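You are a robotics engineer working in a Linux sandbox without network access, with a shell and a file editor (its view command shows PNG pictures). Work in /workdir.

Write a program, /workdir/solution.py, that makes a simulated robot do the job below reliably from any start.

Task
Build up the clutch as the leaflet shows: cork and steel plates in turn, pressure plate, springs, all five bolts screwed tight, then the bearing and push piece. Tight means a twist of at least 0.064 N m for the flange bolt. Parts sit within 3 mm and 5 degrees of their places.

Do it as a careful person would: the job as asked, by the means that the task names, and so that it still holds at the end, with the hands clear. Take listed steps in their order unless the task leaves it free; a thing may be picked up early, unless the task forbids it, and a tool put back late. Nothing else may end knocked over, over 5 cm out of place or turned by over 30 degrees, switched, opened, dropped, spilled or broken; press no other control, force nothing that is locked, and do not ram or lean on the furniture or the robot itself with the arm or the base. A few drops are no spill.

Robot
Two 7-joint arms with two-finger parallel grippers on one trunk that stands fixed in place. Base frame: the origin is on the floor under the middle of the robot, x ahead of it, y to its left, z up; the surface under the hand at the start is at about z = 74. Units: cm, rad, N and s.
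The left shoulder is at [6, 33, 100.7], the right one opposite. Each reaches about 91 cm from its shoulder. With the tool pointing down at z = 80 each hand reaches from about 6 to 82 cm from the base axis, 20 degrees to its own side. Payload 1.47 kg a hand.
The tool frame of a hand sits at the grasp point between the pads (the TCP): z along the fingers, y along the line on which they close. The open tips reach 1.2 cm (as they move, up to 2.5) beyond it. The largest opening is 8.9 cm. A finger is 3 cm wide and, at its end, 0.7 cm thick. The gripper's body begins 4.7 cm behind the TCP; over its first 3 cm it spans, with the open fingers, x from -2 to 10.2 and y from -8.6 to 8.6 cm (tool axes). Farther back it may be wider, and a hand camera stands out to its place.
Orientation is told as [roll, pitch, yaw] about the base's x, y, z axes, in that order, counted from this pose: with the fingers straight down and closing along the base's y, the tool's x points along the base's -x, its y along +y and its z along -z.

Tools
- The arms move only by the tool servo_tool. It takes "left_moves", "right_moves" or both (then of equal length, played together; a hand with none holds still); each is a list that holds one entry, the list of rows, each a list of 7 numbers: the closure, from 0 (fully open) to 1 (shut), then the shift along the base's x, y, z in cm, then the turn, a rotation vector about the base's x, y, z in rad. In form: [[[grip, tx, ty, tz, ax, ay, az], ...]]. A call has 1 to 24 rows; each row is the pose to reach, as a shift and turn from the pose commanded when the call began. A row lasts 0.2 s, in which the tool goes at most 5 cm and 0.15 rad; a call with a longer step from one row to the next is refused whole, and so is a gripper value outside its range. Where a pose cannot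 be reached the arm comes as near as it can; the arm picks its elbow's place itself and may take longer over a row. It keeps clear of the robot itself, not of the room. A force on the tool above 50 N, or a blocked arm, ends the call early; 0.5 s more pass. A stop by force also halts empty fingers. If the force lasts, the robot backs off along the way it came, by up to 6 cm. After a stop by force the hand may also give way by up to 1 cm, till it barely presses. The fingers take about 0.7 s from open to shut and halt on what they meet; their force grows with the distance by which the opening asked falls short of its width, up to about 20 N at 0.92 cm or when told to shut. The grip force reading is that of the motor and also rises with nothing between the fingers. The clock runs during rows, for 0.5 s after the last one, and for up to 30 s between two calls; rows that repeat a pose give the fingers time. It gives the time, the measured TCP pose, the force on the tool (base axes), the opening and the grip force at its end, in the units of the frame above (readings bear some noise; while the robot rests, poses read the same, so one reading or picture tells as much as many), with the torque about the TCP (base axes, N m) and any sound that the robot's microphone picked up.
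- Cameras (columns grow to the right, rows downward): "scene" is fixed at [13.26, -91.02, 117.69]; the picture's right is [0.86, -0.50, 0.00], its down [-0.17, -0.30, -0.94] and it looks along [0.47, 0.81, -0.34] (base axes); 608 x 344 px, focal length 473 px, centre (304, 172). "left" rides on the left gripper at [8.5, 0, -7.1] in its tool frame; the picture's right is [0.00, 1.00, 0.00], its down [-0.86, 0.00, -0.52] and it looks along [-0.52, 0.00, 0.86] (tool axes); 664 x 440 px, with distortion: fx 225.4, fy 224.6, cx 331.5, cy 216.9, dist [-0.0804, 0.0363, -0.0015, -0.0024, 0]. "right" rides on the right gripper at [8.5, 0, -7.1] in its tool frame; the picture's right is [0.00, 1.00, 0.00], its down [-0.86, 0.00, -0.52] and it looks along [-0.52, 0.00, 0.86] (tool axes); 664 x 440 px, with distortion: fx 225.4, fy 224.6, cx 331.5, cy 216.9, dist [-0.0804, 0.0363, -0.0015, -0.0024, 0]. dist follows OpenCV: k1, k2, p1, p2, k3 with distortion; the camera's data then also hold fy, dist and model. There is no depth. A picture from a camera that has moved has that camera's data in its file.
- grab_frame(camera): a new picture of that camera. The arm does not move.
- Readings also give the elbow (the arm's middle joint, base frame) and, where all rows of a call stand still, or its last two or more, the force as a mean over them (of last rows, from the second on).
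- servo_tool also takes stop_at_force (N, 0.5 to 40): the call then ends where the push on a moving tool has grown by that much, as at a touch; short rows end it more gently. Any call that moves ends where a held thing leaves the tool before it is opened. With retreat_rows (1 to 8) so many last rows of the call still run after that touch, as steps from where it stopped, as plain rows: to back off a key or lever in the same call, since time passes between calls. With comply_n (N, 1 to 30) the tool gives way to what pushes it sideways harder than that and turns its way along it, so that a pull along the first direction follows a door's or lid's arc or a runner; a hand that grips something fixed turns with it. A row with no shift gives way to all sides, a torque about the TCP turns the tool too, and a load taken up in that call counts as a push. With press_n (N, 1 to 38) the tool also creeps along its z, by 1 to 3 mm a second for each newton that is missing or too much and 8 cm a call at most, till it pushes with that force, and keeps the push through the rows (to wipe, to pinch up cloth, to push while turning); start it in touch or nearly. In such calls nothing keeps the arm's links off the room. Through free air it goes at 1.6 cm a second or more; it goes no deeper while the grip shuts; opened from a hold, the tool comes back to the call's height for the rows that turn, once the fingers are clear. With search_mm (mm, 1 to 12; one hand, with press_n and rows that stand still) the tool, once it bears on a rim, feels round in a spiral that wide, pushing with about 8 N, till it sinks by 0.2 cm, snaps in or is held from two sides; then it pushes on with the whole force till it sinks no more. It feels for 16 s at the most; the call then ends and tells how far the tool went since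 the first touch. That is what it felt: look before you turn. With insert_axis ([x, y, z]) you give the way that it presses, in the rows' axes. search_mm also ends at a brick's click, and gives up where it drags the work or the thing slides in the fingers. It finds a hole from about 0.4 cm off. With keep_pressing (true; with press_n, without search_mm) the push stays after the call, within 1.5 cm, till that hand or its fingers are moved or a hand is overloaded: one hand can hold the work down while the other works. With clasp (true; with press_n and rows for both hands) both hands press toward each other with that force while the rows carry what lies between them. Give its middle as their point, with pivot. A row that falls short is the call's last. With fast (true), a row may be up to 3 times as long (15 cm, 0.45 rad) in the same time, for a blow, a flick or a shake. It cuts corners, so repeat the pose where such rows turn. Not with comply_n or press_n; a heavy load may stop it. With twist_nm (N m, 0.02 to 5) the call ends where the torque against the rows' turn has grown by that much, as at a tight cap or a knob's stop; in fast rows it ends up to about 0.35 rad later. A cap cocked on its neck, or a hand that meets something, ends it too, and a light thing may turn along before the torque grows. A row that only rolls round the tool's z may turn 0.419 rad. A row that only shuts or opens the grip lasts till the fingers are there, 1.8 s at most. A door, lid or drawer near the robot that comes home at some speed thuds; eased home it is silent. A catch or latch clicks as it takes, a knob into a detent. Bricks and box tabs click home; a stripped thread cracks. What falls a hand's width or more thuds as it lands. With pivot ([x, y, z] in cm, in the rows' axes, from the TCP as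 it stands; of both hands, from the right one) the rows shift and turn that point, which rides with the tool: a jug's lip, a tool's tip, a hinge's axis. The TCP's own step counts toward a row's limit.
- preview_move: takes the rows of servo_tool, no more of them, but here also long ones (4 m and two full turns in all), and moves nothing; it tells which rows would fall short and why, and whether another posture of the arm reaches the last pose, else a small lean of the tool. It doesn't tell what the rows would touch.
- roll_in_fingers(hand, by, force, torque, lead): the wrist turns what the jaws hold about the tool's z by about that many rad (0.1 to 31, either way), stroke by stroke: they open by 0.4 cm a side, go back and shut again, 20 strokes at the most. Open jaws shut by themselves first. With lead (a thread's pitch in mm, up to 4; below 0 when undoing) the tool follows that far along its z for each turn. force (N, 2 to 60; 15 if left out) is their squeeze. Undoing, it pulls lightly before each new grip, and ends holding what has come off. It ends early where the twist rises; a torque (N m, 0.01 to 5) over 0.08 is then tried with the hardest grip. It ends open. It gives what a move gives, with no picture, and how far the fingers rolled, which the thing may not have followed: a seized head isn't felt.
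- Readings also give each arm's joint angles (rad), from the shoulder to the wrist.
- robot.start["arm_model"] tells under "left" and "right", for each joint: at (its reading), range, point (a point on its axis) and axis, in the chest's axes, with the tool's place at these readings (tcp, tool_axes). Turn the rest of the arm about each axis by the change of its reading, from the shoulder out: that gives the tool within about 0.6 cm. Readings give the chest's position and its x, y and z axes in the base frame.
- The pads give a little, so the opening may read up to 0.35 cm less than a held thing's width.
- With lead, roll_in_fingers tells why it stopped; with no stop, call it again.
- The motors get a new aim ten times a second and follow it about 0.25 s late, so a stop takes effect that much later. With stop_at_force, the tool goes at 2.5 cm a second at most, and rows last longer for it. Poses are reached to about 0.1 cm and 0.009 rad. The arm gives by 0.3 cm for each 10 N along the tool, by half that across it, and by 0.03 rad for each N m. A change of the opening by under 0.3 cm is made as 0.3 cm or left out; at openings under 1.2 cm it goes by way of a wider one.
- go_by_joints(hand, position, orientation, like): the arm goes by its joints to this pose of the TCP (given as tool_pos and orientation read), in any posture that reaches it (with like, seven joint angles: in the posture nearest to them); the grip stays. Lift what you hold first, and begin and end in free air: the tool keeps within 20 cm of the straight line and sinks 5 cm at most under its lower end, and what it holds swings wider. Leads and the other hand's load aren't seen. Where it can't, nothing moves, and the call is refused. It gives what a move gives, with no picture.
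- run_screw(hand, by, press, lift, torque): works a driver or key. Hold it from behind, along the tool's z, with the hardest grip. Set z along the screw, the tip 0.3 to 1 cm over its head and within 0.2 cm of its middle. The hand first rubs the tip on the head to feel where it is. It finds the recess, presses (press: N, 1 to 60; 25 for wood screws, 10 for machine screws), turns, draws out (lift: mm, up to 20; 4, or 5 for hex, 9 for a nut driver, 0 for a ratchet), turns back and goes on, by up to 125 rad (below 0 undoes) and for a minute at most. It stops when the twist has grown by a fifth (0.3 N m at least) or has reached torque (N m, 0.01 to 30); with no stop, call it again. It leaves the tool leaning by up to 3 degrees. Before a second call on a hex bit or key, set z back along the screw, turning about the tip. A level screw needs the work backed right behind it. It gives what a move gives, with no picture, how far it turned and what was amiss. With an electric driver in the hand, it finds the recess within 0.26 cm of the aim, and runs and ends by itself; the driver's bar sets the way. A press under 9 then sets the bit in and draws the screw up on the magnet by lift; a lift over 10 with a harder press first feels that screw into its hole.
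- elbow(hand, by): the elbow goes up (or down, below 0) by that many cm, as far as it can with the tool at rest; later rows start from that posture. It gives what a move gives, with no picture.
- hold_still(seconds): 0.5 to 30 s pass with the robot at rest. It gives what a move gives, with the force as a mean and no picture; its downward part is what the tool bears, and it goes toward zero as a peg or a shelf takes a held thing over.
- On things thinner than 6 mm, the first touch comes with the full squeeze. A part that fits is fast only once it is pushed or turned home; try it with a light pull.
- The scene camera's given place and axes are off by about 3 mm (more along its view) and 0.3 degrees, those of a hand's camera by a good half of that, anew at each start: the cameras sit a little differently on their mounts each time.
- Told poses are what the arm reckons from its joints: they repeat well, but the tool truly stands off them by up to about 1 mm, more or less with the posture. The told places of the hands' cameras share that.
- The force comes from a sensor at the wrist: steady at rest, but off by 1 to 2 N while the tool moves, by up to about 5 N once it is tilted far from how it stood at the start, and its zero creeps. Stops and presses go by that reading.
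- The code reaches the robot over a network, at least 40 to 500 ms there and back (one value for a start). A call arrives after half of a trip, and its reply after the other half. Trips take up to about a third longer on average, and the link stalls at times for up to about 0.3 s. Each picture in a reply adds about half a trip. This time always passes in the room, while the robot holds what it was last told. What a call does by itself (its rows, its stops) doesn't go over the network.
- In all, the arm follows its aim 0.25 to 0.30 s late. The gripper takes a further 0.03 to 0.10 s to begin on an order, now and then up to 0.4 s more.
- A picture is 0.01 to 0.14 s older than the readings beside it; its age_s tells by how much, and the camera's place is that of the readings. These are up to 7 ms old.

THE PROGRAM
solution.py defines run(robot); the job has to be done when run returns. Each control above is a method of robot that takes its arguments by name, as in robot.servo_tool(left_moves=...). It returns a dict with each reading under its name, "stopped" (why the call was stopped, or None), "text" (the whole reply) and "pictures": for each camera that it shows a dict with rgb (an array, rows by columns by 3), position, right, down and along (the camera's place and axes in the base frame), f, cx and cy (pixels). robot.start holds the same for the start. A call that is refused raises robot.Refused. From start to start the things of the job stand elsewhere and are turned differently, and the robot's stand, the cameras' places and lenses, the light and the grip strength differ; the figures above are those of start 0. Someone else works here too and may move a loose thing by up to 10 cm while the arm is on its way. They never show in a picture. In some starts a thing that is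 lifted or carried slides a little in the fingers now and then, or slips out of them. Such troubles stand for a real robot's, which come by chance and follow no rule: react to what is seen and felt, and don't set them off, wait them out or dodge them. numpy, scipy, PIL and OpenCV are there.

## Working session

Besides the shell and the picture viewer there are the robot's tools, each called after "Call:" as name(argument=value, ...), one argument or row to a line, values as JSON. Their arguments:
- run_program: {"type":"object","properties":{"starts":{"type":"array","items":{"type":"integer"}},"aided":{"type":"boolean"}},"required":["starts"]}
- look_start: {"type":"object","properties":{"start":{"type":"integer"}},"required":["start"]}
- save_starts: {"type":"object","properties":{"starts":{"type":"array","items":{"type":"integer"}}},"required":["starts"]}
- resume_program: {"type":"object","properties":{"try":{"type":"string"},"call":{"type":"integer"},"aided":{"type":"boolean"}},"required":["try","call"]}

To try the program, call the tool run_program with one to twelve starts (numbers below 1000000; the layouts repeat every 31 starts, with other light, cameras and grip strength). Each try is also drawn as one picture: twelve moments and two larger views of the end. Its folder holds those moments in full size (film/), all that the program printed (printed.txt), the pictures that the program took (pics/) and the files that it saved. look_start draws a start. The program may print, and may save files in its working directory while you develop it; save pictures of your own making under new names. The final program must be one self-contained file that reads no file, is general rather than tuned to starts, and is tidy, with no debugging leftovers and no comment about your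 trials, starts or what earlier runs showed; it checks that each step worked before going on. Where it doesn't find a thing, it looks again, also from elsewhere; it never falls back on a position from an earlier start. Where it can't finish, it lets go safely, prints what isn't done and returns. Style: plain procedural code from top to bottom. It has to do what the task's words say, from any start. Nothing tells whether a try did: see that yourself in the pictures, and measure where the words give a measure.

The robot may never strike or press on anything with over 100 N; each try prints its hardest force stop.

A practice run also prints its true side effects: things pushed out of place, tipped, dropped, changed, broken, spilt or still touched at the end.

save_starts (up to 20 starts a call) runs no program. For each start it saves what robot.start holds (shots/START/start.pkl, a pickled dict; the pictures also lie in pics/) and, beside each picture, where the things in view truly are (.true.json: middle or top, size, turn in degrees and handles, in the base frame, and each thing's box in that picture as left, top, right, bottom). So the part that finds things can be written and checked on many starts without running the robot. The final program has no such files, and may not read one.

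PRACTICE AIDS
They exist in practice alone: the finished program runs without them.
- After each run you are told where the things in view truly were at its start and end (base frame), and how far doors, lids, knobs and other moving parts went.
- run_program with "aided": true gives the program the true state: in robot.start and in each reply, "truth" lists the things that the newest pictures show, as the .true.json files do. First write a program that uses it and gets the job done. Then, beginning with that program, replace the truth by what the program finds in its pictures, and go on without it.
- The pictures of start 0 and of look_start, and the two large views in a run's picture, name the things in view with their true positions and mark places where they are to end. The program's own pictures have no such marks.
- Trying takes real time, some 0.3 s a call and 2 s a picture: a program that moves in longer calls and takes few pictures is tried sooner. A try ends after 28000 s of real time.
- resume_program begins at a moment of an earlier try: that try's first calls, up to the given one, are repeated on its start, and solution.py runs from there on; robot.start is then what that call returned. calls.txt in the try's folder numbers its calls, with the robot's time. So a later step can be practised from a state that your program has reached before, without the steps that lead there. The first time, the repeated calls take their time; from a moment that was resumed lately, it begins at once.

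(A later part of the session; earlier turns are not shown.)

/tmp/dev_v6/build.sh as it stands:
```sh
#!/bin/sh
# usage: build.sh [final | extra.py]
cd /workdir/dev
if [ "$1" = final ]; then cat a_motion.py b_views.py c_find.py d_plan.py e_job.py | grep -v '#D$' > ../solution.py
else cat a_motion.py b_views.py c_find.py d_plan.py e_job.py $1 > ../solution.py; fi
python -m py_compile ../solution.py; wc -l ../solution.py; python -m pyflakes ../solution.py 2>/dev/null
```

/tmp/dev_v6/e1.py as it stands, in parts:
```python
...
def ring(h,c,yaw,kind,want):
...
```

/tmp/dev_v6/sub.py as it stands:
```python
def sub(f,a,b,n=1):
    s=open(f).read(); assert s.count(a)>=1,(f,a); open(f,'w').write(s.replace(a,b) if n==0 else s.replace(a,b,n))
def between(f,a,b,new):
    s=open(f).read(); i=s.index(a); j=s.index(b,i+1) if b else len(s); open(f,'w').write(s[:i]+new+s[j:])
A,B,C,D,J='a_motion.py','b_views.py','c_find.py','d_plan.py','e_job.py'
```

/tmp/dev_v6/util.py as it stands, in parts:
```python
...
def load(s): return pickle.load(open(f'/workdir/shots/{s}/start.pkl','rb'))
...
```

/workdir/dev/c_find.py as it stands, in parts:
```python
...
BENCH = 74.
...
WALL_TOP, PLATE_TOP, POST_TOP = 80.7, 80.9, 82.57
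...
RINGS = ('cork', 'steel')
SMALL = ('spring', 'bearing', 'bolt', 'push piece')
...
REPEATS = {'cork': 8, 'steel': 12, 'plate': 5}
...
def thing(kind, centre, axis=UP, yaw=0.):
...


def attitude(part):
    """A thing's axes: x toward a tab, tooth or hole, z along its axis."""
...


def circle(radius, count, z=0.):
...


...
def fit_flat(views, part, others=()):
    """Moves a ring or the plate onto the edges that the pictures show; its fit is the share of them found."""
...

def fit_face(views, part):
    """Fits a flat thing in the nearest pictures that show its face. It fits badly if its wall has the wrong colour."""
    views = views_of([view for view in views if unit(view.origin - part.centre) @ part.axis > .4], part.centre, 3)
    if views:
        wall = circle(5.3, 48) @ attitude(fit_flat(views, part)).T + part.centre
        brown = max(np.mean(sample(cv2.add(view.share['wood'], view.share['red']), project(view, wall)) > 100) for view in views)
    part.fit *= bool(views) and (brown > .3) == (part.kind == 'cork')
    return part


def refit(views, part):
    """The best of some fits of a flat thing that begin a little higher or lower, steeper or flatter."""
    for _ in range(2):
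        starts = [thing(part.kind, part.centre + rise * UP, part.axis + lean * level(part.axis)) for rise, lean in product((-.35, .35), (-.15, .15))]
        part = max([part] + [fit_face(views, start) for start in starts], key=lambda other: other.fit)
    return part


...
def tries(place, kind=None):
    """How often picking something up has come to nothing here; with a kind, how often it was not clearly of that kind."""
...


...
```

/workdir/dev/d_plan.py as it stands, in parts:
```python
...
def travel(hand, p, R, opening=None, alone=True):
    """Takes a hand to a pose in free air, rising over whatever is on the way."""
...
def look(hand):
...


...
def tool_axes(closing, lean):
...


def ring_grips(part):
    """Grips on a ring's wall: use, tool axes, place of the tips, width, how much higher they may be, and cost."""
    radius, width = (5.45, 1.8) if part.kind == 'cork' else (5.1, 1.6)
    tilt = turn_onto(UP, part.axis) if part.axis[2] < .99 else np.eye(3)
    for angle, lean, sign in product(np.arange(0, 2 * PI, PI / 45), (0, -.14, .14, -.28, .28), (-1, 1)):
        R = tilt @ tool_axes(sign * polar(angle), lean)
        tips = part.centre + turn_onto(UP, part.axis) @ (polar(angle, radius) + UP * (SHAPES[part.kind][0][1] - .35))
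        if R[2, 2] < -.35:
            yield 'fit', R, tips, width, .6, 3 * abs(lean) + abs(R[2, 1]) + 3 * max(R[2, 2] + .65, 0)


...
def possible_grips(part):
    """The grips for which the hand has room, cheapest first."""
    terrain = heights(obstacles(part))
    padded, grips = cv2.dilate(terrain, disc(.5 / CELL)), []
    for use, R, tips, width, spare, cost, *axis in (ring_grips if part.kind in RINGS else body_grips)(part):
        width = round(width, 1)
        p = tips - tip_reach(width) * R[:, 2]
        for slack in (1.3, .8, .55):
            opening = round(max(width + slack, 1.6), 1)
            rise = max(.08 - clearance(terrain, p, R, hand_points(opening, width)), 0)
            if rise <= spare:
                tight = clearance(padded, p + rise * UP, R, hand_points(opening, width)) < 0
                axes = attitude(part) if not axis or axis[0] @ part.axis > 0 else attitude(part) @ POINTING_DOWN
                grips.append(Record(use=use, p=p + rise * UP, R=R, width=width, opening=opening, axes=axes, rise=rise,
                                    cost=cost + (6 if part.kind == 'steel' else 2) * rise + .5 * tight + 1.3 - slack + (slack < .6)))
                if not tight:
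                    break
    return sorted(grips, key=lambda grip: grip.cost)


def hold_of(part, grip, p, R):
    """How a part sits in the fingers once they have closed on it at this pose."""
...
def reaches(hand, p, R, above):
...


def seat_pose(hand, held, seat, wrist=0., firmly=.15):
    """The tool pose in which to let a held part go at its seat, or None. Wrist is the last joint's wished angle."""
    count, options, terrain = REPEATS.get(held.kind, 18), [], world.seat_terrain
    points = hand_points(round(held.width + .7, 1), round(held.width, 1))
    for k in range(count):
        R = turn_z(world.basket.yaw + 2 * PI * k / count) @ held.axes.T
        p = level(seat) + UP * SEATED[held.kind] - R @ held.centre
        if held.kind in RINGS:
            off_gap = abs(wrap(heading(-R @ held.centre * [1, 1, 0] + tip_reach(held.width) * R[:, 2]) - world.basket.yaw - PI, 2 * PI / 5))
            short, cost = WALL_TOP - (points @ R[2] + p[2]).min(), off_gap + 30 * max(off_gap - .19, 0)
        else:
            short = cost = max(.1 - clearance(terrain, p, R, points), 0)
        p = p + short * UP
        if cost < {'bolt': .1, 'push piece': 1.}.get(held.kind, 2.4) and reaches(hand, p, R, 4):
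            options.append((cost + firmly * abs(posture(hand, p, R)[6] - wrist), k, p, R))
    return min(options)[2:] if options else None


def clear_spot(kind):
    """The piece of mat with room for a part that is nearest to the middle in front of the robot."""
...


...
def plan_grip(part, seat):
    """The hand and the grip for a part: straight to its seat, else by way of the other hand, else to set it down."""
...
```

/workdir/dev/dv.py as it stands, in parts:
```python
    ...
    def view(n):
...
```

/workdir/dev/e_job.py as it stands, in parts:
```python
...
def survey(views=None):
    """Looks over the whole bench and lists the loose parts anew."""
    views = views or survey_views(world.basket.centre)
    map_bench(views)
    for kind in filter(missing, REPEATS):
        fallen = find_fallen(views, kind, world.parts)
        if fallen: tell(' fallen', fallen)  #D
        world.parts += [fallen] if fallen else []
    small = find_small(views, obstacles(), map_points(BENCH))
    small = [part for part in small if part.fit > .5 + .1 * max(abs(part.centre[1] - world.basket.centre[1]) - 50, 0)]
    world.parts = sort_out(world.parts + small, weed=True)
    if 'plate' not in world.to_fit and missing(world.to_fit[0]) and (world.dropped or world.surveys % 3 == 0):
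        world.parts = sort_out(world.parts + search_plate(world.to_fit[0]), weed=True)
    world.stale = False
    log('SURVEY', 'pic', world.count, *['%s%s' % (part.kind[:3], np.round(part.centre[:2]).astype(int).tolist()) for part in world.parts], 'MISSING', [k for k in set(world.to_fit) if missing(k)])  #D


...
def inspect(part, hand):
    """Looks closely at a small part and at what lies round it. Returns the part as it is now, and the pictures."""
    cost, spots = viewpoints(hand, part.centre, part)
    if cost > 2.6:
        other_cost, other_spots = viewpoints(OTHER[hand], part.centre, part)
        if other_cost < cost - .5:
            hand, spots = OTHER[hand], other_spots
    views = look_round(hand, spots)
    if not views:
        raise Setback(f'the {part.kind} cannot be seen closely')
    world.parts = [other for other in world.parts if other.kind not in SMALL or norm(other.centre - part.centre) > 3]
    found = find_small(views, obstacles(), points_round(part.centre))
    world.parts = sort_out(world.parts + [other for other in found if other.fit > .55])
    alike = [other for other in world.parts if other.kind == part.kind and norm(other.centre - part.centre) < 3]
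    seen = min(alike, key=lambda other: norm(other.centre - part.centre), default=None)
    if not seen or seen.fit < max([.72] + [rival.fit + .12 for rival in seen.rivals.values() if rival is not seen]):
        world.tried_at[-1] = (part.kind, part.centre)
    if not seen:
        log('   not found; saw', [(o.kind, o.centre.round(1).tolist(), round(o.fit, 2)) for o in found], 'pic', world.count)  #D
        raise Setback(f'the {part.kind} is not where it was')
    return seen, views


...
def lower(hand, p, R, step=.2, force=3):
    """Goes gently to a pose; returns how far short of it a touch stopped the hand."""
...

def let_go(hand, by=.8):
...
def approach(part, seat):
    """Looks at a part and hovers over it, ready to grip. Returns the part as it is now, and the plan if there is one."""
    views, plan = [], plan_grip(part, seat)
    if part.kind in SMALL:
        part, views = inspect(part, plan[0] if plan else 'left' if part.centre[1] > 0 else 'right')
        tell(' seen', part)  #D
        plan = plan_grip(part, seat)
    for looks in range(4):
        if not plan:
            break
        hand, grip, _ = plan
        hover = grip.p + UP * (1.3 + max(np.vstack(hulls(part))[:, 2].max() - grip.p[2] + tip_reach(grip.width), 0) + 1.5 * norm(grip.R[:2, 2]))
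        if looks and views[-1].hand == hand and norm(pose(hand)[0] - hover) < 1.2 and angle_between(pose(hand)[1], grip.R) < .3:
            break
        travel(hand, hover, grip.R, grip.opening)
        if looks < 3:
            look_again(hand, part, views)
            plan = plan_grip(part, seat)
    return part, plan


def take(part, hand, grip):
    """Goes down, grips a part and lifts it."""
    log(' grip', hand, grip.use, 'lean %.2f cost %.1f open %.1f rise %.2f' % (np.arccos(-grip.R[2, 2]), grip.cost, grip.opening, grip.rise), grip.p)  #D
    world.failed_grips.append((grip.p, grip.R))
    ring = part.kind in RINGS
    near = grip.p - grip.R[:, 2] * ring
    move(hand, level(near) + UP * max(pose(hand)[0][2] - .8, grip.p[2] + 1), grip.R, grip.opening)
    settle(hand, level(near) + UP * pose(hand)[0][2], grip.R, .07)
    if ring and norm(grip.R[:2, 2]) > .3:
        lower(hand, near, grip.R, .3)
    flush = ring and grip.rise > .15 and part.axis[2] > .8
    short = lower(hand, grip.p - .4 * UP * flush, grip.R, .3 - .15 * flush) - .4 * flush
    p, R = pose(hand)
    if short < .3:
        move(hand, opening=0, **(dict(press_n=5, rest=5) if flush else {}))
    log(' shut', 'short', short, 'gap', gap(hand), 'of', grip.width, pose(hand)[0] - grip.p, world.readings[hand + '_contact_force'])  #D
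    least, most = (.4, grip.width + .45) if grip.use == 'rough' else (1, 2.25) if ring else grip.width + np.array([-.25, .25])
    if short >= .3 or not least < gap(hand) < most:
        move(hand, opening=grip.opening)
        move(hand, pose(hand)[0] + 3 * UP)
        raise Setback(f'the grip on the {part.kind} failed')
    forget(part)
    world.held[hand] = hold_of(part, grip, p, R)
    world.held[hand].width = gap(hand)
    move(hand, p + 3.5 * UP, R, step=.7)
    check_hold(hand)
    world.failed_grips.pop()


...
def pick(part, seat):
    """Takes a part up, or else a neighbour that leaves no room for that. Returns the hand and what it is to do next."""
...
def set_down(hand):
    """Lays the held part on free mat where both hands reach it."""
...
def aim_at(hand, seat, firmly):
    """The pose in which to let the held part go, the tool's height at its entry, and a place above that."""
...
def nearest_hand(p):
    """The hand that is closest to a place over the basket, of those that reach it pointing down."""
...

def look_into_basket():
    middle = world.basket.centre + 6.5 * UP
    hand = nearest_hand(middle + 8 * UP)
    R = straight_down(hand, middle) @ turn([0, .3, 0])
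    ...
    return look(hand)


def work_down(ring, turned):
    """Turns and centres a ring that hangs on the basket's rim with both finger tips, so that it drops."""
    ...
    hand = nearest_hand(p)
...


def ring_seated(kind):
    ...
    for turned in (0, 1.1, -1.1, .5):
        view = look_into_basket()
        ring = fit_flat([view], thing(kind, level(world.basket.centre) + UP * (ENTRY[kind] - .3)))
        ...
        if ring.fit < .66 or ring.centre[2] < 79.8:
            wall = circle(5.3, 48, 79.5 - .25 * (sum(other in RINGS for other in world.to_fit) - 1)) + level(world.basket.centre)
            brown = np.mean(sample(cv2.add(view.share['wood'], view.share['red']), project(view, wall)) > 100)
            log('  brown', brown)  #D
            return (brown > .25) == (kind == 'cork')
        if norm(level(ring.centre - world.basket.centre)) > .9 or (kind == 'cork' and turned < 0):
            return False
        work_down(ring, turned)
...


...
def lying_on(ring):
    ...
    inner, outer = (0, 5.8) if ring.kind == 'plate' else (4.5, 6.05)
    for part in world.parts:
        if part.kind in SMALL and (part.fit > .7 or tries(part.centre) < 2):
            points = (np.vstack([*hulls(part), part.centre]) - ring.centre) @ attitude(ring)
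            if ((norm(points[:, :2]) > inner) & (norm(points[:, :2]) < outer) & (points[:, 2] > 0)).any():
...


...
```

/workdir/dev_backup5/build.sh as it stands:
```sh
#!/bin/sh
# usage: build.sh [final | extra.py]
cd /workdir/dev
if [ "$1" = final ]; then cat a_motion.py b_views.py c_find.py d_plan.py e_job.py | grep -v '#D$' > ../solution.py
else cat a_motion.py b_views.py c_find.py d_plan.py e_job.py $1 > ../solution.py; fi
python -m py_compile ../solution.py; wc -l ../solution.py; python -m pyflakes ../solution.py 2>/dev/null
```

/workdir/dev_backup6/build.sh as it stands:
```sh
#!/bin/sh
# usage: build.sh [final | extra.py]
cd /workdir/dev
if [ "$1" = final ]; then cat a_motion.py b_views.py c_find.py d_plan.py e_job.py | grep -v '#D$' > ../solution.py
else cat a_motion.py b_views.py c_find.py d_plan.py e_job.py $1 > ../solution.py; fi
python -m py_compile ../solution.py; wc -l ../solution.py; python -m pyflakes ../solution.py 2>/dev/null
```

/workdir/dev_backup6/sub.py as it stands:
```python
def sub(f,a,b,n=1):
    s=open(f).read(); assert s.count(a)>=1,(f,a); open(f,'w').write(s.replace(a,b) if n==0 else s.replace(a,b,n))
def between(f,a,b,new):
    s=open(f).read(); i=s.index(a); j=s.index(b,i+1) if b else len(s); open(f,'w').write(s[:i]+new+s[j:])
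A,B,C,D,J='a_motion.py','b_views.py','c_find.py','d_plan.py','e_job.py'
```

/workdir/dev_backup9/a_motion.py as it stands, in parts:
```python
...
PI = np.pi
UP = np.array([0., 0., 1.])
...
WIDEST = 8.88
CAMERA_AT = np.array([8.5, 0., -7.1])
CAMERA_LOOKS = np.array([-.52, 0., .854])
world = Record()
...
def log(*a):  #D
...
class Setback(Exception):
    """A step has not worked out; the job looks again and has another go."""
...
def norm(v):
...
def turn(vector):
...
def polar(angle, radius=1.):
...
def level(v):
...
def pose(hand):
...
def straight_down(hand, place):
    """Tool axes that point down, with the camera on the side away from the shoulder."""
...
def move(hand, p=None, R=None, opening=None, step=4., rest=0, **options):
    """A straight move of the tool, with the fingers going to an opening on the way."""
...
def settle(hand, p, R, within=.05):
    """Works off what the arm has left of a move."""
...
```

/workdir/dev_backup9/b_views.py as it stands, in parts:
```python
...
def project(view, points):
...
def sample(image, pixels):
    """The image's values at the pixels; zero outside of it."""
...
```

```bash
cd /workdir/dev; export OMP_NUM_THREADS=1; cat > /tmp/ed4.py <<'E'
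import sys; sys.path.insert(0,'/workdir/dev')
from sub import *
sub(D,'''def ring_grips(part):''','''def on_mat(part):
    """Whether this is a steel plate flat on the mat, where only the corners of leaning fingers catch it."""
    return part.kind == 'steel' and part.centre[2] < BENCH + .45 and part.axis[2] > .99


def corner_grips(part):
    """Grips between the teeth of such a plate, in the terms of ring_grips."""
    for angle, lean, sign in product(part.yaw + (np.arange(12) + .5) * PI / 6, (-.8, .8), (-1, 1)):
        R = tool_axes(sign * polar(angle), lean)
        yield 'fit', R, level(part.centre) + polar(angle, 5.2) + UP * (BENCH + .08) + 1.5 * np.sign(R[2, 0]) * R[:, 0], 1.3, .1, 0


def ring_grips(part):''')
sub(D,"in (ring_grips if part.kind in RINGS else body_grips)(part):","in (corner_grips if on_mat(part) else ring_grips if part.kind in RINGS else body_grips)(part):")
sub(D,"""        if held.kind in RINGS:
            off_gap""","""        if held.kind in RINGS and abs(held.axes[2, 2]) > .85:
            off_gap""")
sub(J,"""        travel(hand, hover, grip.R, grip.opening)
        if looks < 3:""","""        world.failed_grips.append((grip.p, grip.R))
        travel(hand, hover, grip.R, grip.opening)
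        world.failed_grips.pop()
        if looks < 3:""")
between(J,"    ring = part.kind in RINGS\n","    log(' shut'","""    ring, pinch = part.kind in RINGS, on_mat(part)
    near = grip.p - grip.R[:, 2] * (ring and not pinch)
    move(hand, level(near) + UP * max(pose(hand)[0][2] - .8, grip.p[2] + 1), grip.R, grip.opening)
    settle(hand, level(near) + UP * pose(hand)[0][2], grip.R, .07)
    if ring and not pinch and norm(grip.R[:2, 2]) > .3:
        lower(hand, near, grip.R, .3)
    flush = pinch or (ring and grip.rise > .15 and part.axis[2] > .8)
    past = (.4 + .3 * pinch) * flush
    short = lower(hand, grip.p - past * UP, grip.R, .3 - .15 * flush) - past
    p, R = pose(hand)
    if short < .3 and pinch:
        move(hand, p - .55 * UP, step=.3)
        move(hand, opening=0, rest=5)
    elif short < .3:
        move(hand, opening=0, **(dict(press_n=5, rest=5) if flush else {}))
""")
sub(J,"(1, 2.25) if ring","(.9, 2.25) if ring")
sub(J,"""    for part in world.parts:
        if part.kind in SMALL and (part.fit > .7 or tries(part.centre) < 2):
            points""","""    for part in world.parts:
        if part.kind in SMALL and (part.fit > .7 or tries(part.centre) < 2) and ring.axis[2] > .9:
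            points""")
between(J,"def look_into_basket():","def work_down(",'''def look_down(target, distance):
    """A picture from steeply above a place at the basket."""
    hand = nearest_hand(target + (distance - 9) * UP)
    R = straight_down(hand, target) @ turn([0, .3, 0])
    travel(hand, target - R @ (distance * CAMERA_LOOKS + CAMERA_AT), R, WIDEST)
    return look(hand)


''')
sub(J,"view = look_into_basket()","view = look_down(world.basket.centre + 6.5 * UP, 17)")
between(J,"            wall = circle(5.3, 48, 79.5","        if norm(level(ring.centre - world.basket.centre)) > .9","""            wall = circle(5.3, 48, 79.5 - .25 * (sum(other in RINGS for other in world.to_fit) - 1))
            hub = np.r_[circle(3.6, 48, WALL_TOP), circle(2.6, 48, WALL_TOP)]
            on_top, astray = (brownness(view, points + level(world.basket.centre)) for points in (wall, hub))
            log('  brown', on_top, astray)  #D
            return astray < .06 and (on_top > .25) == (kind == 'cork')
""")
sub(C,"def fit_face(views, part):",'''def brownness(view, points):
    """The share of these points that a picture shows in the colour of cork."""
    return np.mean(sample(cv2.add(view.share['wood'], view.share['red']), project(view, points)) > 100)


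def fit_face(views, part):''')
between(C,"    if views:\n        wall = circle(5.3, 48)","def refit(","""    if not views:
        part.fit = 0.
        return part
    wall = circle(5.3, 48) @ attitude(fit_flat(views, part)).T + part.centre
    part.fit *= (max(brownness(view, wall) for view in views) > .3) == (part.kind == 'cork')
    return part


""")
sub(J,"""    for kind in filter(missing, REPEATS):
        fallen""","""    if world.dropped and any(map(missing, REPEATS)):
        views = views + [look_down(world.basket.centre + [11, 6 * side, 4], 21) for side in (1, -1)]
    for kind in filter(missing, REPEATS):
        fallen""")
E
python /tmp/ed4.py; cat > x_drop.py <<'E'

_attempt = attempt
RNG = []
DONE = set()
def all_truth(kind):
    names = {'cork': 'cork', 'steel': 'steel', 'plate': 'pressure'}
    return ['%s t%d' % (np.round(np.array(t['centre']) - level(world.basket.centre), 1).tolist(), t['tilt']) for t in world.truth or [] if names[kind] in t['name'] and (t['centre'][2] > 79.7 or t['centre'][2] < 75.3 or 25 < t['tilt'] < 155)]
def attempt(kind, seat):
    step = 20 - len(world.to_fit)
    if not RNG:
        RNG.append(np.random.default_rng(int(abs(world.basket.centre[0]) * 1e4)))
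    if step > 3:
        world.to_fit[1:] = []
        return True
    if step in (1, 2, 3) and step not in DONE and not world.stale:
        rng = RNG[0]
        part = choose(kind)
        hand, purpose = pick(part, seat)
        DONE.add(step)
        if step == 1:
            set_down(hand)
            world.parts.pop()
            world.parts = [p for p in world.parts if p.kind != 'steel']
            world.dropped = world.surveys
            FLAT.append(1)
            raise Setback('test set down')
        if purpose == 'seat':
            p, R, entry, hover = aim_at(hand, seat, False)
            for _ in range(20):
                off = polar(rng.uniform(0, 2 * PI), rng.uniform(4, 7.5))
                if reaches(hand, hover + off, R, 3): break
            travel(hand, hover + off + UP * rng.uniform(0.5, 2.), R)
            let_go(hand, 2.5)
            move(hand, pose(hand)[0] + 4 * UP, rest=3)
            look(hand)
            log('DROP', kind, off, 'TRUTH', all_truth(kind))
            world.dropped = world.surveys
            raise Setback('test drop')
    return _attempt(kind, seat)
FLAT = []
_choose = choose
def choose(kind):
    return next((p for p in world.parts if p.kind == kind and on_mat(p)), None) or _choose(kind)
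_persist = persist
def persist(step, *a, times=25):
    return _persist(step, *a, times=min(times, 5))
LIMIT = 560
E
./build.sh x_drop.py; grep -h "  brown" ../runs/02*/log.txt | awk '{printf "%.1f\n",$3}' | sort -n | uniq -c | tr '\n' ';'; cat > /tmp/t9.py <<'E'
import sys; sys.path.insert(0,'/workdir/dev')
from fin import *
import pickle,zlib,time
import __main__; __main__.Record=Record
for s in (112,113,116,119,120,123):
    st=pickle.loads(zlib.decompress(open('/workdir/runs/033_start%d/state_0.pkl'%s,'rb').read())); vars(world).update(st)
    world.readings=dict(pickle.load(open(sorted(glob.glob('/workdir/shots/*/start.pkl'))[0],'rb')))
    p=thing('steel',clear_spot('steel')+.1*UP,yaw=.1); world.parts.append(p)
    pl=plan_grip(p,world.basket.centre)
    print(s,len(possible_grips(p)),pl and (pl[0],pl[2],pl[1].p,pl[1].R[:,2],pl[1].cost,pl[1].rise))
    if pl and pl[2]=='seat':
        h=hold_of(p,pl[1],pl[1].p,pl[1].R); q,R=seat_pose(pl[0],h,world.basket.centre); print('   release z',(q+R@h.centre))
E
python /tmp/t9.py
```

```text
2111 ../solution.py
    147 0.0;      5 0.4;     37 0.5;     58 0.6;     61 0.7;     31 0.8;112 27 ('left', 'seat', array([35.17, -8.26, 76.91]), array([-0.71,  0.12, -0.7 ]), np.float64(0.0), 0)
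   release z [ 56.48 -15.05  80.88]
113 32 ('left', 'seat', array([ 34.92, -16.51,  76.91]), array([-0.71,  0.12, -0.7 ]), np.float64(0.0), 0)
   release z [ 56.47 -15.01  80.88]
116 28 ('left', 'seat', array([39.67, -7.26, 76.91]), array([-0.71,  0.12, -0.7 ]), np.float64(0.0), 0)
   release z [ 56.46 -14.88  80.88]
119 31 ('right', 'seat', array([39.59,  7.26, 76.91]), array([-0.71,  0.12, -0.7 ]), np.float64(0.0), 0)
   release z [56.44 -9.9  80.88]
120 24 ('left', 'seat', array([41.92, -5.26, 76.91]), array([-0.71,  0.12, -0.7 ]), np.float64(0.0), 0)
   release z [61.47 14.98 80.88]
123 30 ('left', 'seat', array([38.92, -5.51, 76.91]), array([-0.71,  0.12, -0.7 ]), np.float64(0.0), 0)
   release z [61.41 -4.92 80.88]
```

Call:
run_program(
  starts=[112,113,114,115,116,120,121,122],
  aided=true,
)

```text
start 112: the program ran to its end; ended at 652 s after 364 calls; force stops 0; side effects: none; picture: runs/035_start112/film.png
truly, at the start (base frame, cm): cork friction plate middle [45.6, 6.6, 75.5], turned -88.0 degrees; steel clutch plate middle [52.4, -34.7, 75.5], turned -77.0 degrees; cork friction plate middle [45.0, 22.6, 75.5], turned -62.0 degrees; steel clutch plate middle [53.0, -50.6, 75.5], turned -55.0 degrees; cork friction plate middle [71.5, 4.0, 75.5], turned -38.0 degrees; steel clutch plate middle [71.3, -51.2, 75.5], turned -38.0 degrees; cork friction plate middle [71.5, 20.0, 75.5], turned -12.0 degrees; pressure plate middle [71.5, -34.0, 75.6], turned -73.0 degrees; clutch spring middle [63.5, -0.9, 74.7], turned -71.0 degrees; clutch spring middle [78.8, -45.5, 75.6], turned -43.0 degrees; clutch spring middle [45.7, -24.6, 75.6], turned 55.0 degrees; clutch spring middle [59.5, -5.3, 75.6], turned 40.0 degrees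; clutch spring middle [46.3, -4.5, 75.6], turned 86.0 degrees; release bearing middle [77.0, 8.8, 75.2], turned -76.0 degrees; push piece middle [77.0, -19.0, 75.4], turned -90.0 degrees; flange bolt middle [69.0, -7.0, 75.5], turned -90.0 degrees
truly, at the end (base frame, cm): cork friction plate middle [56.5, -15.1, 78.1], turned -135.0 degrees; steel clutch plate middle [56.5, -15.0, 78.4], turned 60.0 degrees; cork friction plate middle [45.0, 22.6, 75.5], turned -62.0 degrees; steel clutch plate middle [53.0, -50.6, 75.5], turned -55.0 degrees; cork friction plate middle [71.5, 4.0, 75.5], turned -38.0 degrees; steel clutch plate middle [56.5, -15.0, 78.8], turned 1.0 degrees; cork friction plate middle [56.5, -15.0, 78.6], turned -45.0 degrees; pressure plate middle [71.5, -34.0, 75.6], turned -73.0 degrees; clutch spring middle [63.5, -0.6, 74.7], turned -78.0 degrees; clutch spring middle [78.8, -45.5, 75.6], turned -43.0 degrees; clutch spring middle [45.7, -24.6, 75.6], turned 55.0 degrees; clutch spring middle [62.3, -2.3, 74.7], turned -100.0 degrees; clutch spring middle [46.3, -4.5, 75.6], turned 86.0 degrees; release bearing middle [77.0, 8.8, 75.2], turned -76.0 degrees; push piece middle [77.0, -19.0, 75.4], turned -90.0 degrees; flange bolt middle [69.0, -7.0, 75.5], turned -90.0 degrees
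Setback: test set down
Setback: the steel slipped out
Setback: test drop
Setback: test drop
Not done: cork, steel, cork, plate, spring, spring, spring, spring, spring, bolt, bolt, bolt, bolt, bolt, bearing, push piece

start 113: the program ran to its end; ended at 477 s after 304 calls; force stops 0; side effects: none; picture: runs/035_start113/film.png
truly, at the start (base frame, cm): cork friction plate middle [41.4, 2.1, 75.5], turned -106.0 degrees; steel clutch plate middle [53.8, -35.1, 75.5], turned -93.0 degrees; cork friction plate middle [45.7, 17.5, 75.5], turned -80.0 degrees; steel clutch plate middle [49.8, -50.6, 75.5], turned -71.0 degrees; cork friction plate middle [71.5, 4.0, 75.5], turned -38.0 degrees; steel clutch plate middle [78.2, -49.8, 75.5], turned -19.0 degrees; cork friction plate middle [71.5, 20.0, 75.5], turned -12.0 degrees; pressure plate middle [70.1, -34.9, 75.6], turned -87.0 degrees; clutch spring middle [81.1, 11.7, 75.6], turned 88.0 degrees; clutch spring middle [64.6, 8.3, 75.6], turned 32.0 degrees; clutch spring middle [59.2, -33.7, 77.2], turned -88.0 degrees; clutch spring middle [61.5, -30.5, 75.6], turned 80.0 degrees; clutch spring middle [48.9, -49.8, 76.1], turned 129.0 degrees; release bearing middle [41.3, -17.5, 74.5], turned 93.0 degrees; push piece middle [65.9, -20.3, 75.2], turned -172.0 degrees; flange bolt middle [58.0, -1.0, 74.9], turned 23.0 degrees
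truly, at the end (base frame, cm): cork friction plate middle [41.4, 2.1, 75.5], turned -106.0 degrees; steel clutch plate middle [53.8, -35.1, 75.5], turned -93.0 degrees; steel clutch plate middle [56.5, -15.0, 78.8], turned -30.0 degrees; cork friction plate middle [71.5, 4.0, 75.5], turned -38.0 degrees; cork friction plate middle [56.5, -15.0, 78.6], turned 45.0 degrees; pressure plate middle [70.1, -34.9, 75.6], turned -87.0 degrees; clutch spring middle [81.1, 11.7, 75.6], turned 88.0 degrees; clutch spring middle [64.6, 8.3, 75.6], turned 32.0 degrees; clutch spring middle [59.2, -33.7, 77.2], turned -88.0 degrees; clutch spring middle [61.5, -30.5, 75.6], turned 80.0 degrees; clutch spring middle [48.9, -49.8, 76.1], turned 129.0 degrees; release bearing middle [41.3, -17.5, 74.5], turned 93.0 degrees; push piece middle [65.9, -20.3, 75.2], turned -172.0 degrees; flange bolt middle [43.0, -9.3, 74.9], turned -91.0 degrees; flange bolt middle [64.0, -24.7, 74.9], turned -107.0 degrees; flange bolt middle [65.1, -14.4, 75.4], turned 0.0 degrees
Setback: test set down
Setback: test drop
Setback: test drop
The clutch is built up.

start 114: the program ran to its end; ended at 577 s after 299 calls; force stops 0; side effects: none; picture: runs/035_start114/film.png
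truly, at the start (base frame, cm): cork friction plate middle [45.4, 3.6, 75.5], turned -66.0 degrees; steel clutch plate middle [54.2, -35.9, 75.5], turned -91.0 degrees; cork friction plate middle [39.0, 18.3, 75.5], turned -40.0 degrees; steel clutch plate middle [50.8, -51.5, 75.5], turned -69.0 degrees; cork friction plate middle [65.0, 11.2, 75.5], turned -28.0 degrees; steel clutch plate middle [73.4, -52.7, 75.5], turned -36.0 degrees; cork friction plate middle [62.3, 26.9, 75.5], turned -2.0 degrees; pressure plate middle [71.5, -34.0, 75.6], turned -73.0 degrees; clutch spring middle [68.1, 1.9, 74.7], turned -174.0 degrees; clutch spring middle [46.9, 4.1, 76.1], turned -111.0 degrees; clutch spring middle [54.4, -36.3, 76.1], turned -39.0 degrees; clutch spring middle [55.8, 14.2, 74.7], turned 82.0 degrees; clutch spring middle [46.2, -36.2, 74.7], turned 83.0 degrees; release bearing middle [44.4, -0.4, 76.1], turned 79.0 degrees; push piece middle [46.8, -12.4, 75.2], turned 48.0 degrees; flange bolt middle [69.0, -7.0, 75.5], turned -90.0 degrees
truly, at the end (base frame, cm): cork friction plate middle [45.4, 3.6, 75.5], turned -66.0 degrees; steel clutch plate middle [56.5, -15.0, 78.4], turned -61.0 degrees; cork friction plate middle [56.5, -15.0, 78.6], turned 180.0 degrees; steel clutch plate middle [50.8, -51.5, 75.5], turned -69.0 degrees; cork friction plate middle [56.6, -15.0, 78.1], turned 45.0 degrees; steel clutch plate middle [56.6, -15.0, 78.8], turned -90.0 degrees; cork friction plate middle [62.3, 26.9, 75.5], turned -2.0 degrees; pressure plate middle [71.5, -34.0, 75.6], turned -73.0 degrees; clutch spring middle [68.1, 1.9, 74.7], turned -174.0 degrees; clutch spring middle [46.9, 4.1, 76.1], turned -111.0 degrees; clutch spring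 middle [54.4, -36.3, 76.1], turned -39.0 degrees; clutch spring middle [55.8, 14.2, 74.7], turned 82.0 degrees; clutch spring middle [46.2, -36.2, 74.7], turned 83.0 degrees; release bearing middle [44.4, -0.4, 76.1], turned 79.0 degrees; push piece middle [27.7, -9.0, 74.8], turned 170.0 degrees; flange bolt middle [69.0, -7.0, 75.5], turned -90.0 degrees
Setback: test set down
Setback: test drop
Setback: test drop
Not done: cork, steel, cork, plate, spring, spring, spring, spring, spring, bolt, bolt, bolt, bolt, bolt, bearing, push piece

start 115: the program ran to its end; ended at 510 s after 317 calls; force stops 0; side effects: none; picture: runs/035_start115/film.png
truly, at the start (base frame, cm): cork friction plate middle [52.4, 21.0, 75.5], turned -87.0 degrees; steel clutch plate middle [47.9, -19.4, 75.5], turned -69.0 degrees; cork friction plate middle [51.6, 36.9, 75.5], turned -61.0 degrees; steel clutch plate middle [50.6, -35.2, 75.5], turned -47.0 degrees; cork friction plate middle [68.4, 21.8, 75.5], turned -35.0 degrees; steel clutch plate middle [73.3, -36.9, 75.5], turned -29.0 degrees; cork friction plate middle [67.6, 37.8, 75.5], turned -9.0 degrees; pressure plate middle [70.0, -19.1, 75.6], turned -74.0 degrees; clutch spring middle [52.2, 34.9, 75.2], turned -145.0 degrees; clutch spring middle [68.4, 29.7, 76.1], turned 118.0 degrees; clutch spring middle [58.9, 24.8, 75.6], turned 88.0 degrees; clutch spring middle [53.7, -15.1, 75.6], turned -75.0 degrees; clutch spring middle [68.3, -37.1, 77.2], turned -4.0 degrees; release bearing middle [81.1, -24.7, 74.5], turned -170.0 degrees; push piece middle [76.2, -4.0, 75.4], turned -92.0 degrees; flange bolt middle [68.6, 8.3, 75.5], turned -92.0 degrees
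truly, at the end (base frame, cm): cork friction plate middle [52.4, 21.0, 75.5], turned -87.0 degrees; steel clutch plate middle [56.5, 0.0, 78.4], turned -150.0 degrees; cork friction plate middle [51.6, 36.9, 75.5], turned -61.0 degrees; steel clutch plate middle [56.5, -0.1, 78.8], turned 30.0 degrees; cork friction plate middle [56.5, 0.0, 78.6], turned -45.0 degrees; steel clutch plate middle [73.3, -36.9, 75.5], turned -29.0 degrees; cork friction plate middle [56.5, -0.1, 78.1], turned 0.0 degrees; pressure plate middle [70.0, -19.1, 75.6], turned -74.0 degrees; clutch spring middle [52.2, 34.9, 75.2], turned -145.0 degrees; clutch spring middle [68.4, 29.7, 76.1], turned 118.0 degrees; clutch spring middle [58.9, 24.8, 75.6], turned 88.0 degrees; clutch spring middle [53.7, -15.1, 75.6], turned -75.0 degrees; clutch spring middle [68.3, -37.1, 77.2], turned -4.0 degrees; release bearing middle [81.1, -24.7, 74.5], turned -170.0 degrees; push piece middle [76.2, -4.0, 75.4], turned -92.0 degrees; flange bolt middle [68.6, 8.3, 75.5], turned -92.0 degrees
Setback: test set down
Setback: test drop
Setback: test drop
The clutch is built up.

start 116: the program ran to its end; ended at 505 s after 287 calls; force stops 0; side effects: none; picture: runs/035_start116/film.png
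truly, at the start (base frame, cm): cork friction plate middle [50.2, 7.3, 75.5], turned -87.0 degrees; steel clutch plate middle [48.9, -35.5, 75.5], turned -73.0 degrees; cork friction plate middle [49.3, 23.3, 75.5], turned -61.0 degrees; steel clutch plate middle [50.7, -51.4, 75.5], turned -51.0 degrees; cork friction plate middle [71.5, 4.5, 75.5], turned -36.0 degrees; steel clutch plate middle [77.1, -49.8, 75.5], turned -8.0 degrees; cork friction plate middle [71.0, 20.5, 75.5], turned -10.0 degrees; pressure plate middle [71.5, -34.0, 75.6], turned -73.0 degrees; clutch spring middle [76.0, -22.1, 77.0], turned -11.0 degrees; clutch spring middle [71.4, -4.0, 75.5], turned 54.0 degrees; clutch spring middle [53.8, -29.2, 74.7], turned 91.0 degrees; clutch spring middle [52.1, -38.3, 77.1], turned -78.0 degrees; clutch spring middle [76.4, -8.6, 77.0], turned 100.0 degrees; release bearing middle [69.6, 15.9, 76.2], turned 167.0 degrees; push piece middle [41.0, -14.1, 75.2], turned 17.0 degrees; flange bolt middle [69.0, -7.0, 75.5], turned -90.0 degrees
truly, at the end (base frame, cm): cork friction plate middle [62.6, -15.0, 79.1], turned -89.0 degrees; steel clutch plate middle [48.9, -35.5, 75.5], turned -73.0 degrees; cork friction plate middle [56.5, -15.0, 78.1], turned -135.0 degrees; steel clutch plate middle [56.5, -15.0, 78.4], turned -60.0 degrees; cork friction plate middle [71.5, 4.5, 75.5], turned -36.0 degrees; steel clutch plate middle [77.1, -49.8, 75.5], turned -8.0 degrees; cork friction plate middle [71.0, 20.5, 75.5], turned -10.0 degrees; pressure plate middle [71.5, -34.0, 75.6], turned -73.0 degrees; clutch spring middle [71.5, -4.0, 75.5], turned 55.0 degrees; clutch spring middle [53.8, -29.2, 74.7], turned 91.0 degrees; clutch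 spring middle [52.1, -38.3, 77.1], turned -78.0 degrees; clutch spring middle [76.5, -8.6, 77.0], turned 100.0 degrees; release bearing middle [69.6, 15.9, 76.2], turned 167.0 degrees; push piece middle [41.0, -14.1, 75.2], turned 17.0 degrees; flange bolt middle [69.1, -7.0, 75.5], turned -90.0 degrees; flange bolt middle [39.9, -6.7, 74.9], turned 16.0 degrees
Setback: test set down
Setback: test drop
Setback: there is no room to grip the cork
Setback: there is no room to grip the cork
Not done: cork, steel, cork, steel, cork, plate, spring, spring, spring, spring, spring, bolt, bolt, bolt, bolt, bolt, bearing, push piece

start 120: the program ran to its end; ended at 468 s after 289 calls; force stops 0; side effects: none; picture: runs/035_start120/film.png
truly, at the start (base frame, cm): cork friction plate middle [58.0, 38.0, 75.5], turned -76.0 degrees; steel clutch plate middle [60.5, -4.0, 75.5], turned -79.0 degrees; cork friction plate middle [54.1, 53.5, 75.5], turned -50.0 degrees; steel clutch plate middle [60.5, -20.0, 75.5], turned -57.0 degrees; cork friction plate middle [76.5, 34.0, 75.5], turned -38.0 degrees; steel clutch plate middle [83.8, -20.8, 75.5], turned -33.0 degrees; cork friction plate middle [76.5, 50.0, 75.5], turned -12.0 degrees; pressure plate middle [76.5, -4.0, 75.6], turned -73.0 degrees; clutch spring middle [60.4, 6.7, 76.4], turned 151.0 degrees; clutch spring middle [61.7, -1.1, 76.1], turned 121.0 degrees; clutch spring middle [68.4, 26.6, 74.7], turned -179.0 degrees; clutch spring middle [83.6, -21.9, 75.2], turned 141.0 degrees; clutch spring middle [66.9, 0.3, 74.7], turned 118.0 degrees; release bearing middle [77.5, 31.6, 75.0], turned -123.0 degrees; push piece middle [61.4, 24.2, 75.2], turned -73.0 degrees;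 flange bolt middle [64.0, 5.4, 74.9], turned 176.0 degrees
truly, at the end (base frame, cm): cork friction plate middle [61.5, 15.0, 78.1], turned 180.0 degrees; steel clutch plate middle [61.5, 15.0, 78.4], turned -60.0 degrees; cork friction plate middle [54.1, 53.5, 75.5], turned -50.0 degrees; steel clutch plate middle [61.5, 15.0, 78.8], turned -91.0 degrees; cork friction plate middle [61.5, 15.0, 78.6], turned -90.0 degrees; cork friction plate middle [76.5, 50.0, 75.5], turned -12.0 degrees; pressure plate middle [76.5, -4.0, 75.6], turned -73.0 degrees; clutch spring middle [60.4, 6.7, 76.4], turned 151.0 degrees; clutch spring middle [61.7, -1.2, 76.1], turned 121.0 degrees; clutch spring middle [68.4, 26.6, 74.7], turned -179.0 degrees; clutch spring middle [66.9, 0.3, 74.7], turned 118.0 degrees; release bearing middle [77.5, 31.6, 75.0], turned -123.0 degrees; push piece middle [61.4, 24.2, 75.2], turned -73.0 degrees; flange bolt middle [64.0, 5.4, 74.9], turned 176.0 degrees; flange bolt middle [51.2, 25.6, 74.9], turned -159.0 degrees; flange bolt middle [51.3, 8.9, 74.8], turned 160.0 degrees
Setback: test set down
Setback: test drop
Setback: test drop
The clutch is built up.

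start 121: the program ran to its end; ended at 620 s after 383 calls; force stops 0; side effects: none; picture: runs/035_start121/film.png
truly, at the start (base frame, cm): cork friction plate middle [60.3, 2.3, 75.5], turned -90.0 degrees; steel clutch plate middle [51.1, -34.9, 75.5], turned -60.0 degrees; cork friction plate middle [60.3, 18.3, 75.5], turned -64.0 degrees; steel clutch plate middle [56.2, -50.0, 75.5], turned -38.0 degrees; cork friction plate middle [76.5, 4.0, 75.5], turned -38.0 degrees; steel clutch plate middle [83.3, -51.2, 75.5], turned -32.0 degrees; cork friction plate middle [76.5, 20.0, 75.5], turned -12.0 degrees; pressure plate middle [76.1, -34.3, 75.6], turned -79.0 degrees; clutch spring middle [76.0, 28.6, 74.7], turned -64.0 degrees; clutch spring middle [76.5, 17.5, 75.2], turned -35.0 degrees; clutch spring middle [59.3, -42.8, 74.7], turned 146.0 degrees; clutch spring middle [55.1, -4.8, 74.7], turned -69.0 degrees; clutch spring middle [62.0, -25.7, 74.7], turned -178.0 degrees; release bearing middle [75.8, 1.8, 75.0], turned 84.0 degrees; push piece middle [70.6, -10.5, 75.2], turned 105.0 degrees; flange bolt middle [43.6, -4.4, 74.9], turned 116.0 degrees
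truly, at the end (base frame, cm): cork friction plate middle [61.5, -15.1, 78.6], turned 135.0 degrees; steel clutch plate middle [61.5, -15.0, 78.4], turned -60.0 degrees; cork friction plate middle [61.5, -15.0, 78.1], turned -45.0 degrees; steel clutch plate middle [68.4, -10.4, 78.7], turned 41.0 degrees; cork friction plate middle [76.5, 4.0, 75.5], turned -38.0 degrees; steel clutch plate middle [83.3, -51.2, 75.5], turned -32.0 degrees; cork friction plate middle [76.5, 20.0, 75.5], turned -12.0 degrees; pressure plate middle [76.1, -34.3, 75.6], turned -79.0 degrees; clutch spring middle [76.0, 28.6, 74.7], turned -64.0 degrees; clutch spring middle [76.5, 17.5, 75.2], turned -35.0 degrees; clutch spring middle [59.3, -42.8, 74.7], turned 146.0 degrees; clutch spring middle [55.1, -4.8, 74.7], turned -69.0 degrees; clutch spring middle [62.0, -25.7, 74.7], turned -178.0 degrees; release bearing middle [75.8, 1.8, 75.0], turned 84.0 degrees; push piece middle [70.9, -8.9, 74.8], turned 169.0 degrees; flange bolt middle [43.6, -4.4, 74.9], turned 116.0 degrees
Setback: test set down
Setback: test drop
Setback: test drop
Setback: the push piece is not where it was
Setback: there is no room to grip the push piece
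Not done: steel, cork, steel, cork, plate, spring, spring, spring, spring, spring, bolt, bolt, bolt, bolt, bolt, bearing, push piece

start 122: the program ran to its end; ended at 576 s after 334 calls; force stops 0; side effects: none; picture: runs/035_start122/film.png
truly, at the start (base frame, cm): cork friction plate middle [53.4, 6.7, 75.5], turned -111.0 degrees; steel clutch plate middle [60.5, -34.0, 75.5], turned -79.0 degrees; cork friction plate middle [59.2, 21.7, 75.5], turned -85.0 degrees; steel clutch plate middle [60.5, -50.0, 75.5], turned -57.0 degrees; cork friction plate middle [76.4, 4.0, 75.5], turned -38.0 degrees; steel clutch plate middle [79.2, -49.8, 75.5], turned -25.0 degrees; cork friction plate middle [76.5, 20.0, 75.5], turned -12.0 degrees; pressure plate middle [76.5, -34.0, 75.6], turned -73.0 degrees; clutch spring middle [65.3, -33.0, 77.2], turned 101.0 degrees; clutch spring middle [77.9, 2.5, 75.8], turned -112.0 degrees; clutch spring middle [52.3, -32.0, 74.7], turned -95.0 degrees; clutch spring middle [55.8, -21.1, 76.4], turned 52.0 degrees; clutch spring middle [70.6, -14.0, 75.3], turned 40.0 degrees; release bearing middle [72.9, 16.4, 76.2], turned -68.0 degrees; push piece middle [71.0, -23.9, 75.2], turned -37.0 degrees; flange bolt middle [74.0, -7.0, 75.5], turned -90.0 degrees
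truly, at the end (base frame, cm): cork friction plate middle [53.4, 6.7, 75.5], turned -111.0 degrees; steel clutch plate middle [60.5, -34.0, 75.5], turned -79.0 degrees; cork friction plate middle [61.5, -15.0, 78.6], turned -45.0 degrees; steel clutch plate middle [61.4, -15.0, 78.4], turned -30.0 degrees; cork friction plate middle [61.5, -15.0, 78.1], turned -90.0 degrees; steel clutch plate middle [79.2, -49.8, 75.5], turned -25.0 degrees; cork friction plate middle [76.5, 20.0, 75.5], turned -12.0 degrees; pressure plate middle [76.5, -34.0, 75.6], turned -73.0 degrees; clutch spring middle [65.3, -33.0, 77.2], turned 101.0 degrees; clutch spring middle [77.9, 2.5, 75.8], turned -112.0 degrees; clutch spring middle [52.3, -32.0, 74.7], turned -95.0 degrees; clutch spring middle [55.7, -21.1, 76.4], turned 36.0 degrees; clutch spring middle [70.6, -14.0, 75.3], turned 40.0 degrees; release bearing middle [72.9, 16.4, 76.2], turned -68.0 degrees; push piece middle [71.0, -23.9, 75.2], turned -37.0 degrees; flange bolt middle [74.0, -7.0, 75.5], turned -90.0 degrees
Setback: test set down
Setback: the steel slipped out
Setback: the steel slipped out
Setback: test drop
Not done: steel, cork, steel, cork, plate, spring, spring, spring, spring, spring, bolt, bolt, bolt, bolt, bolt, bearing, push piece
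```

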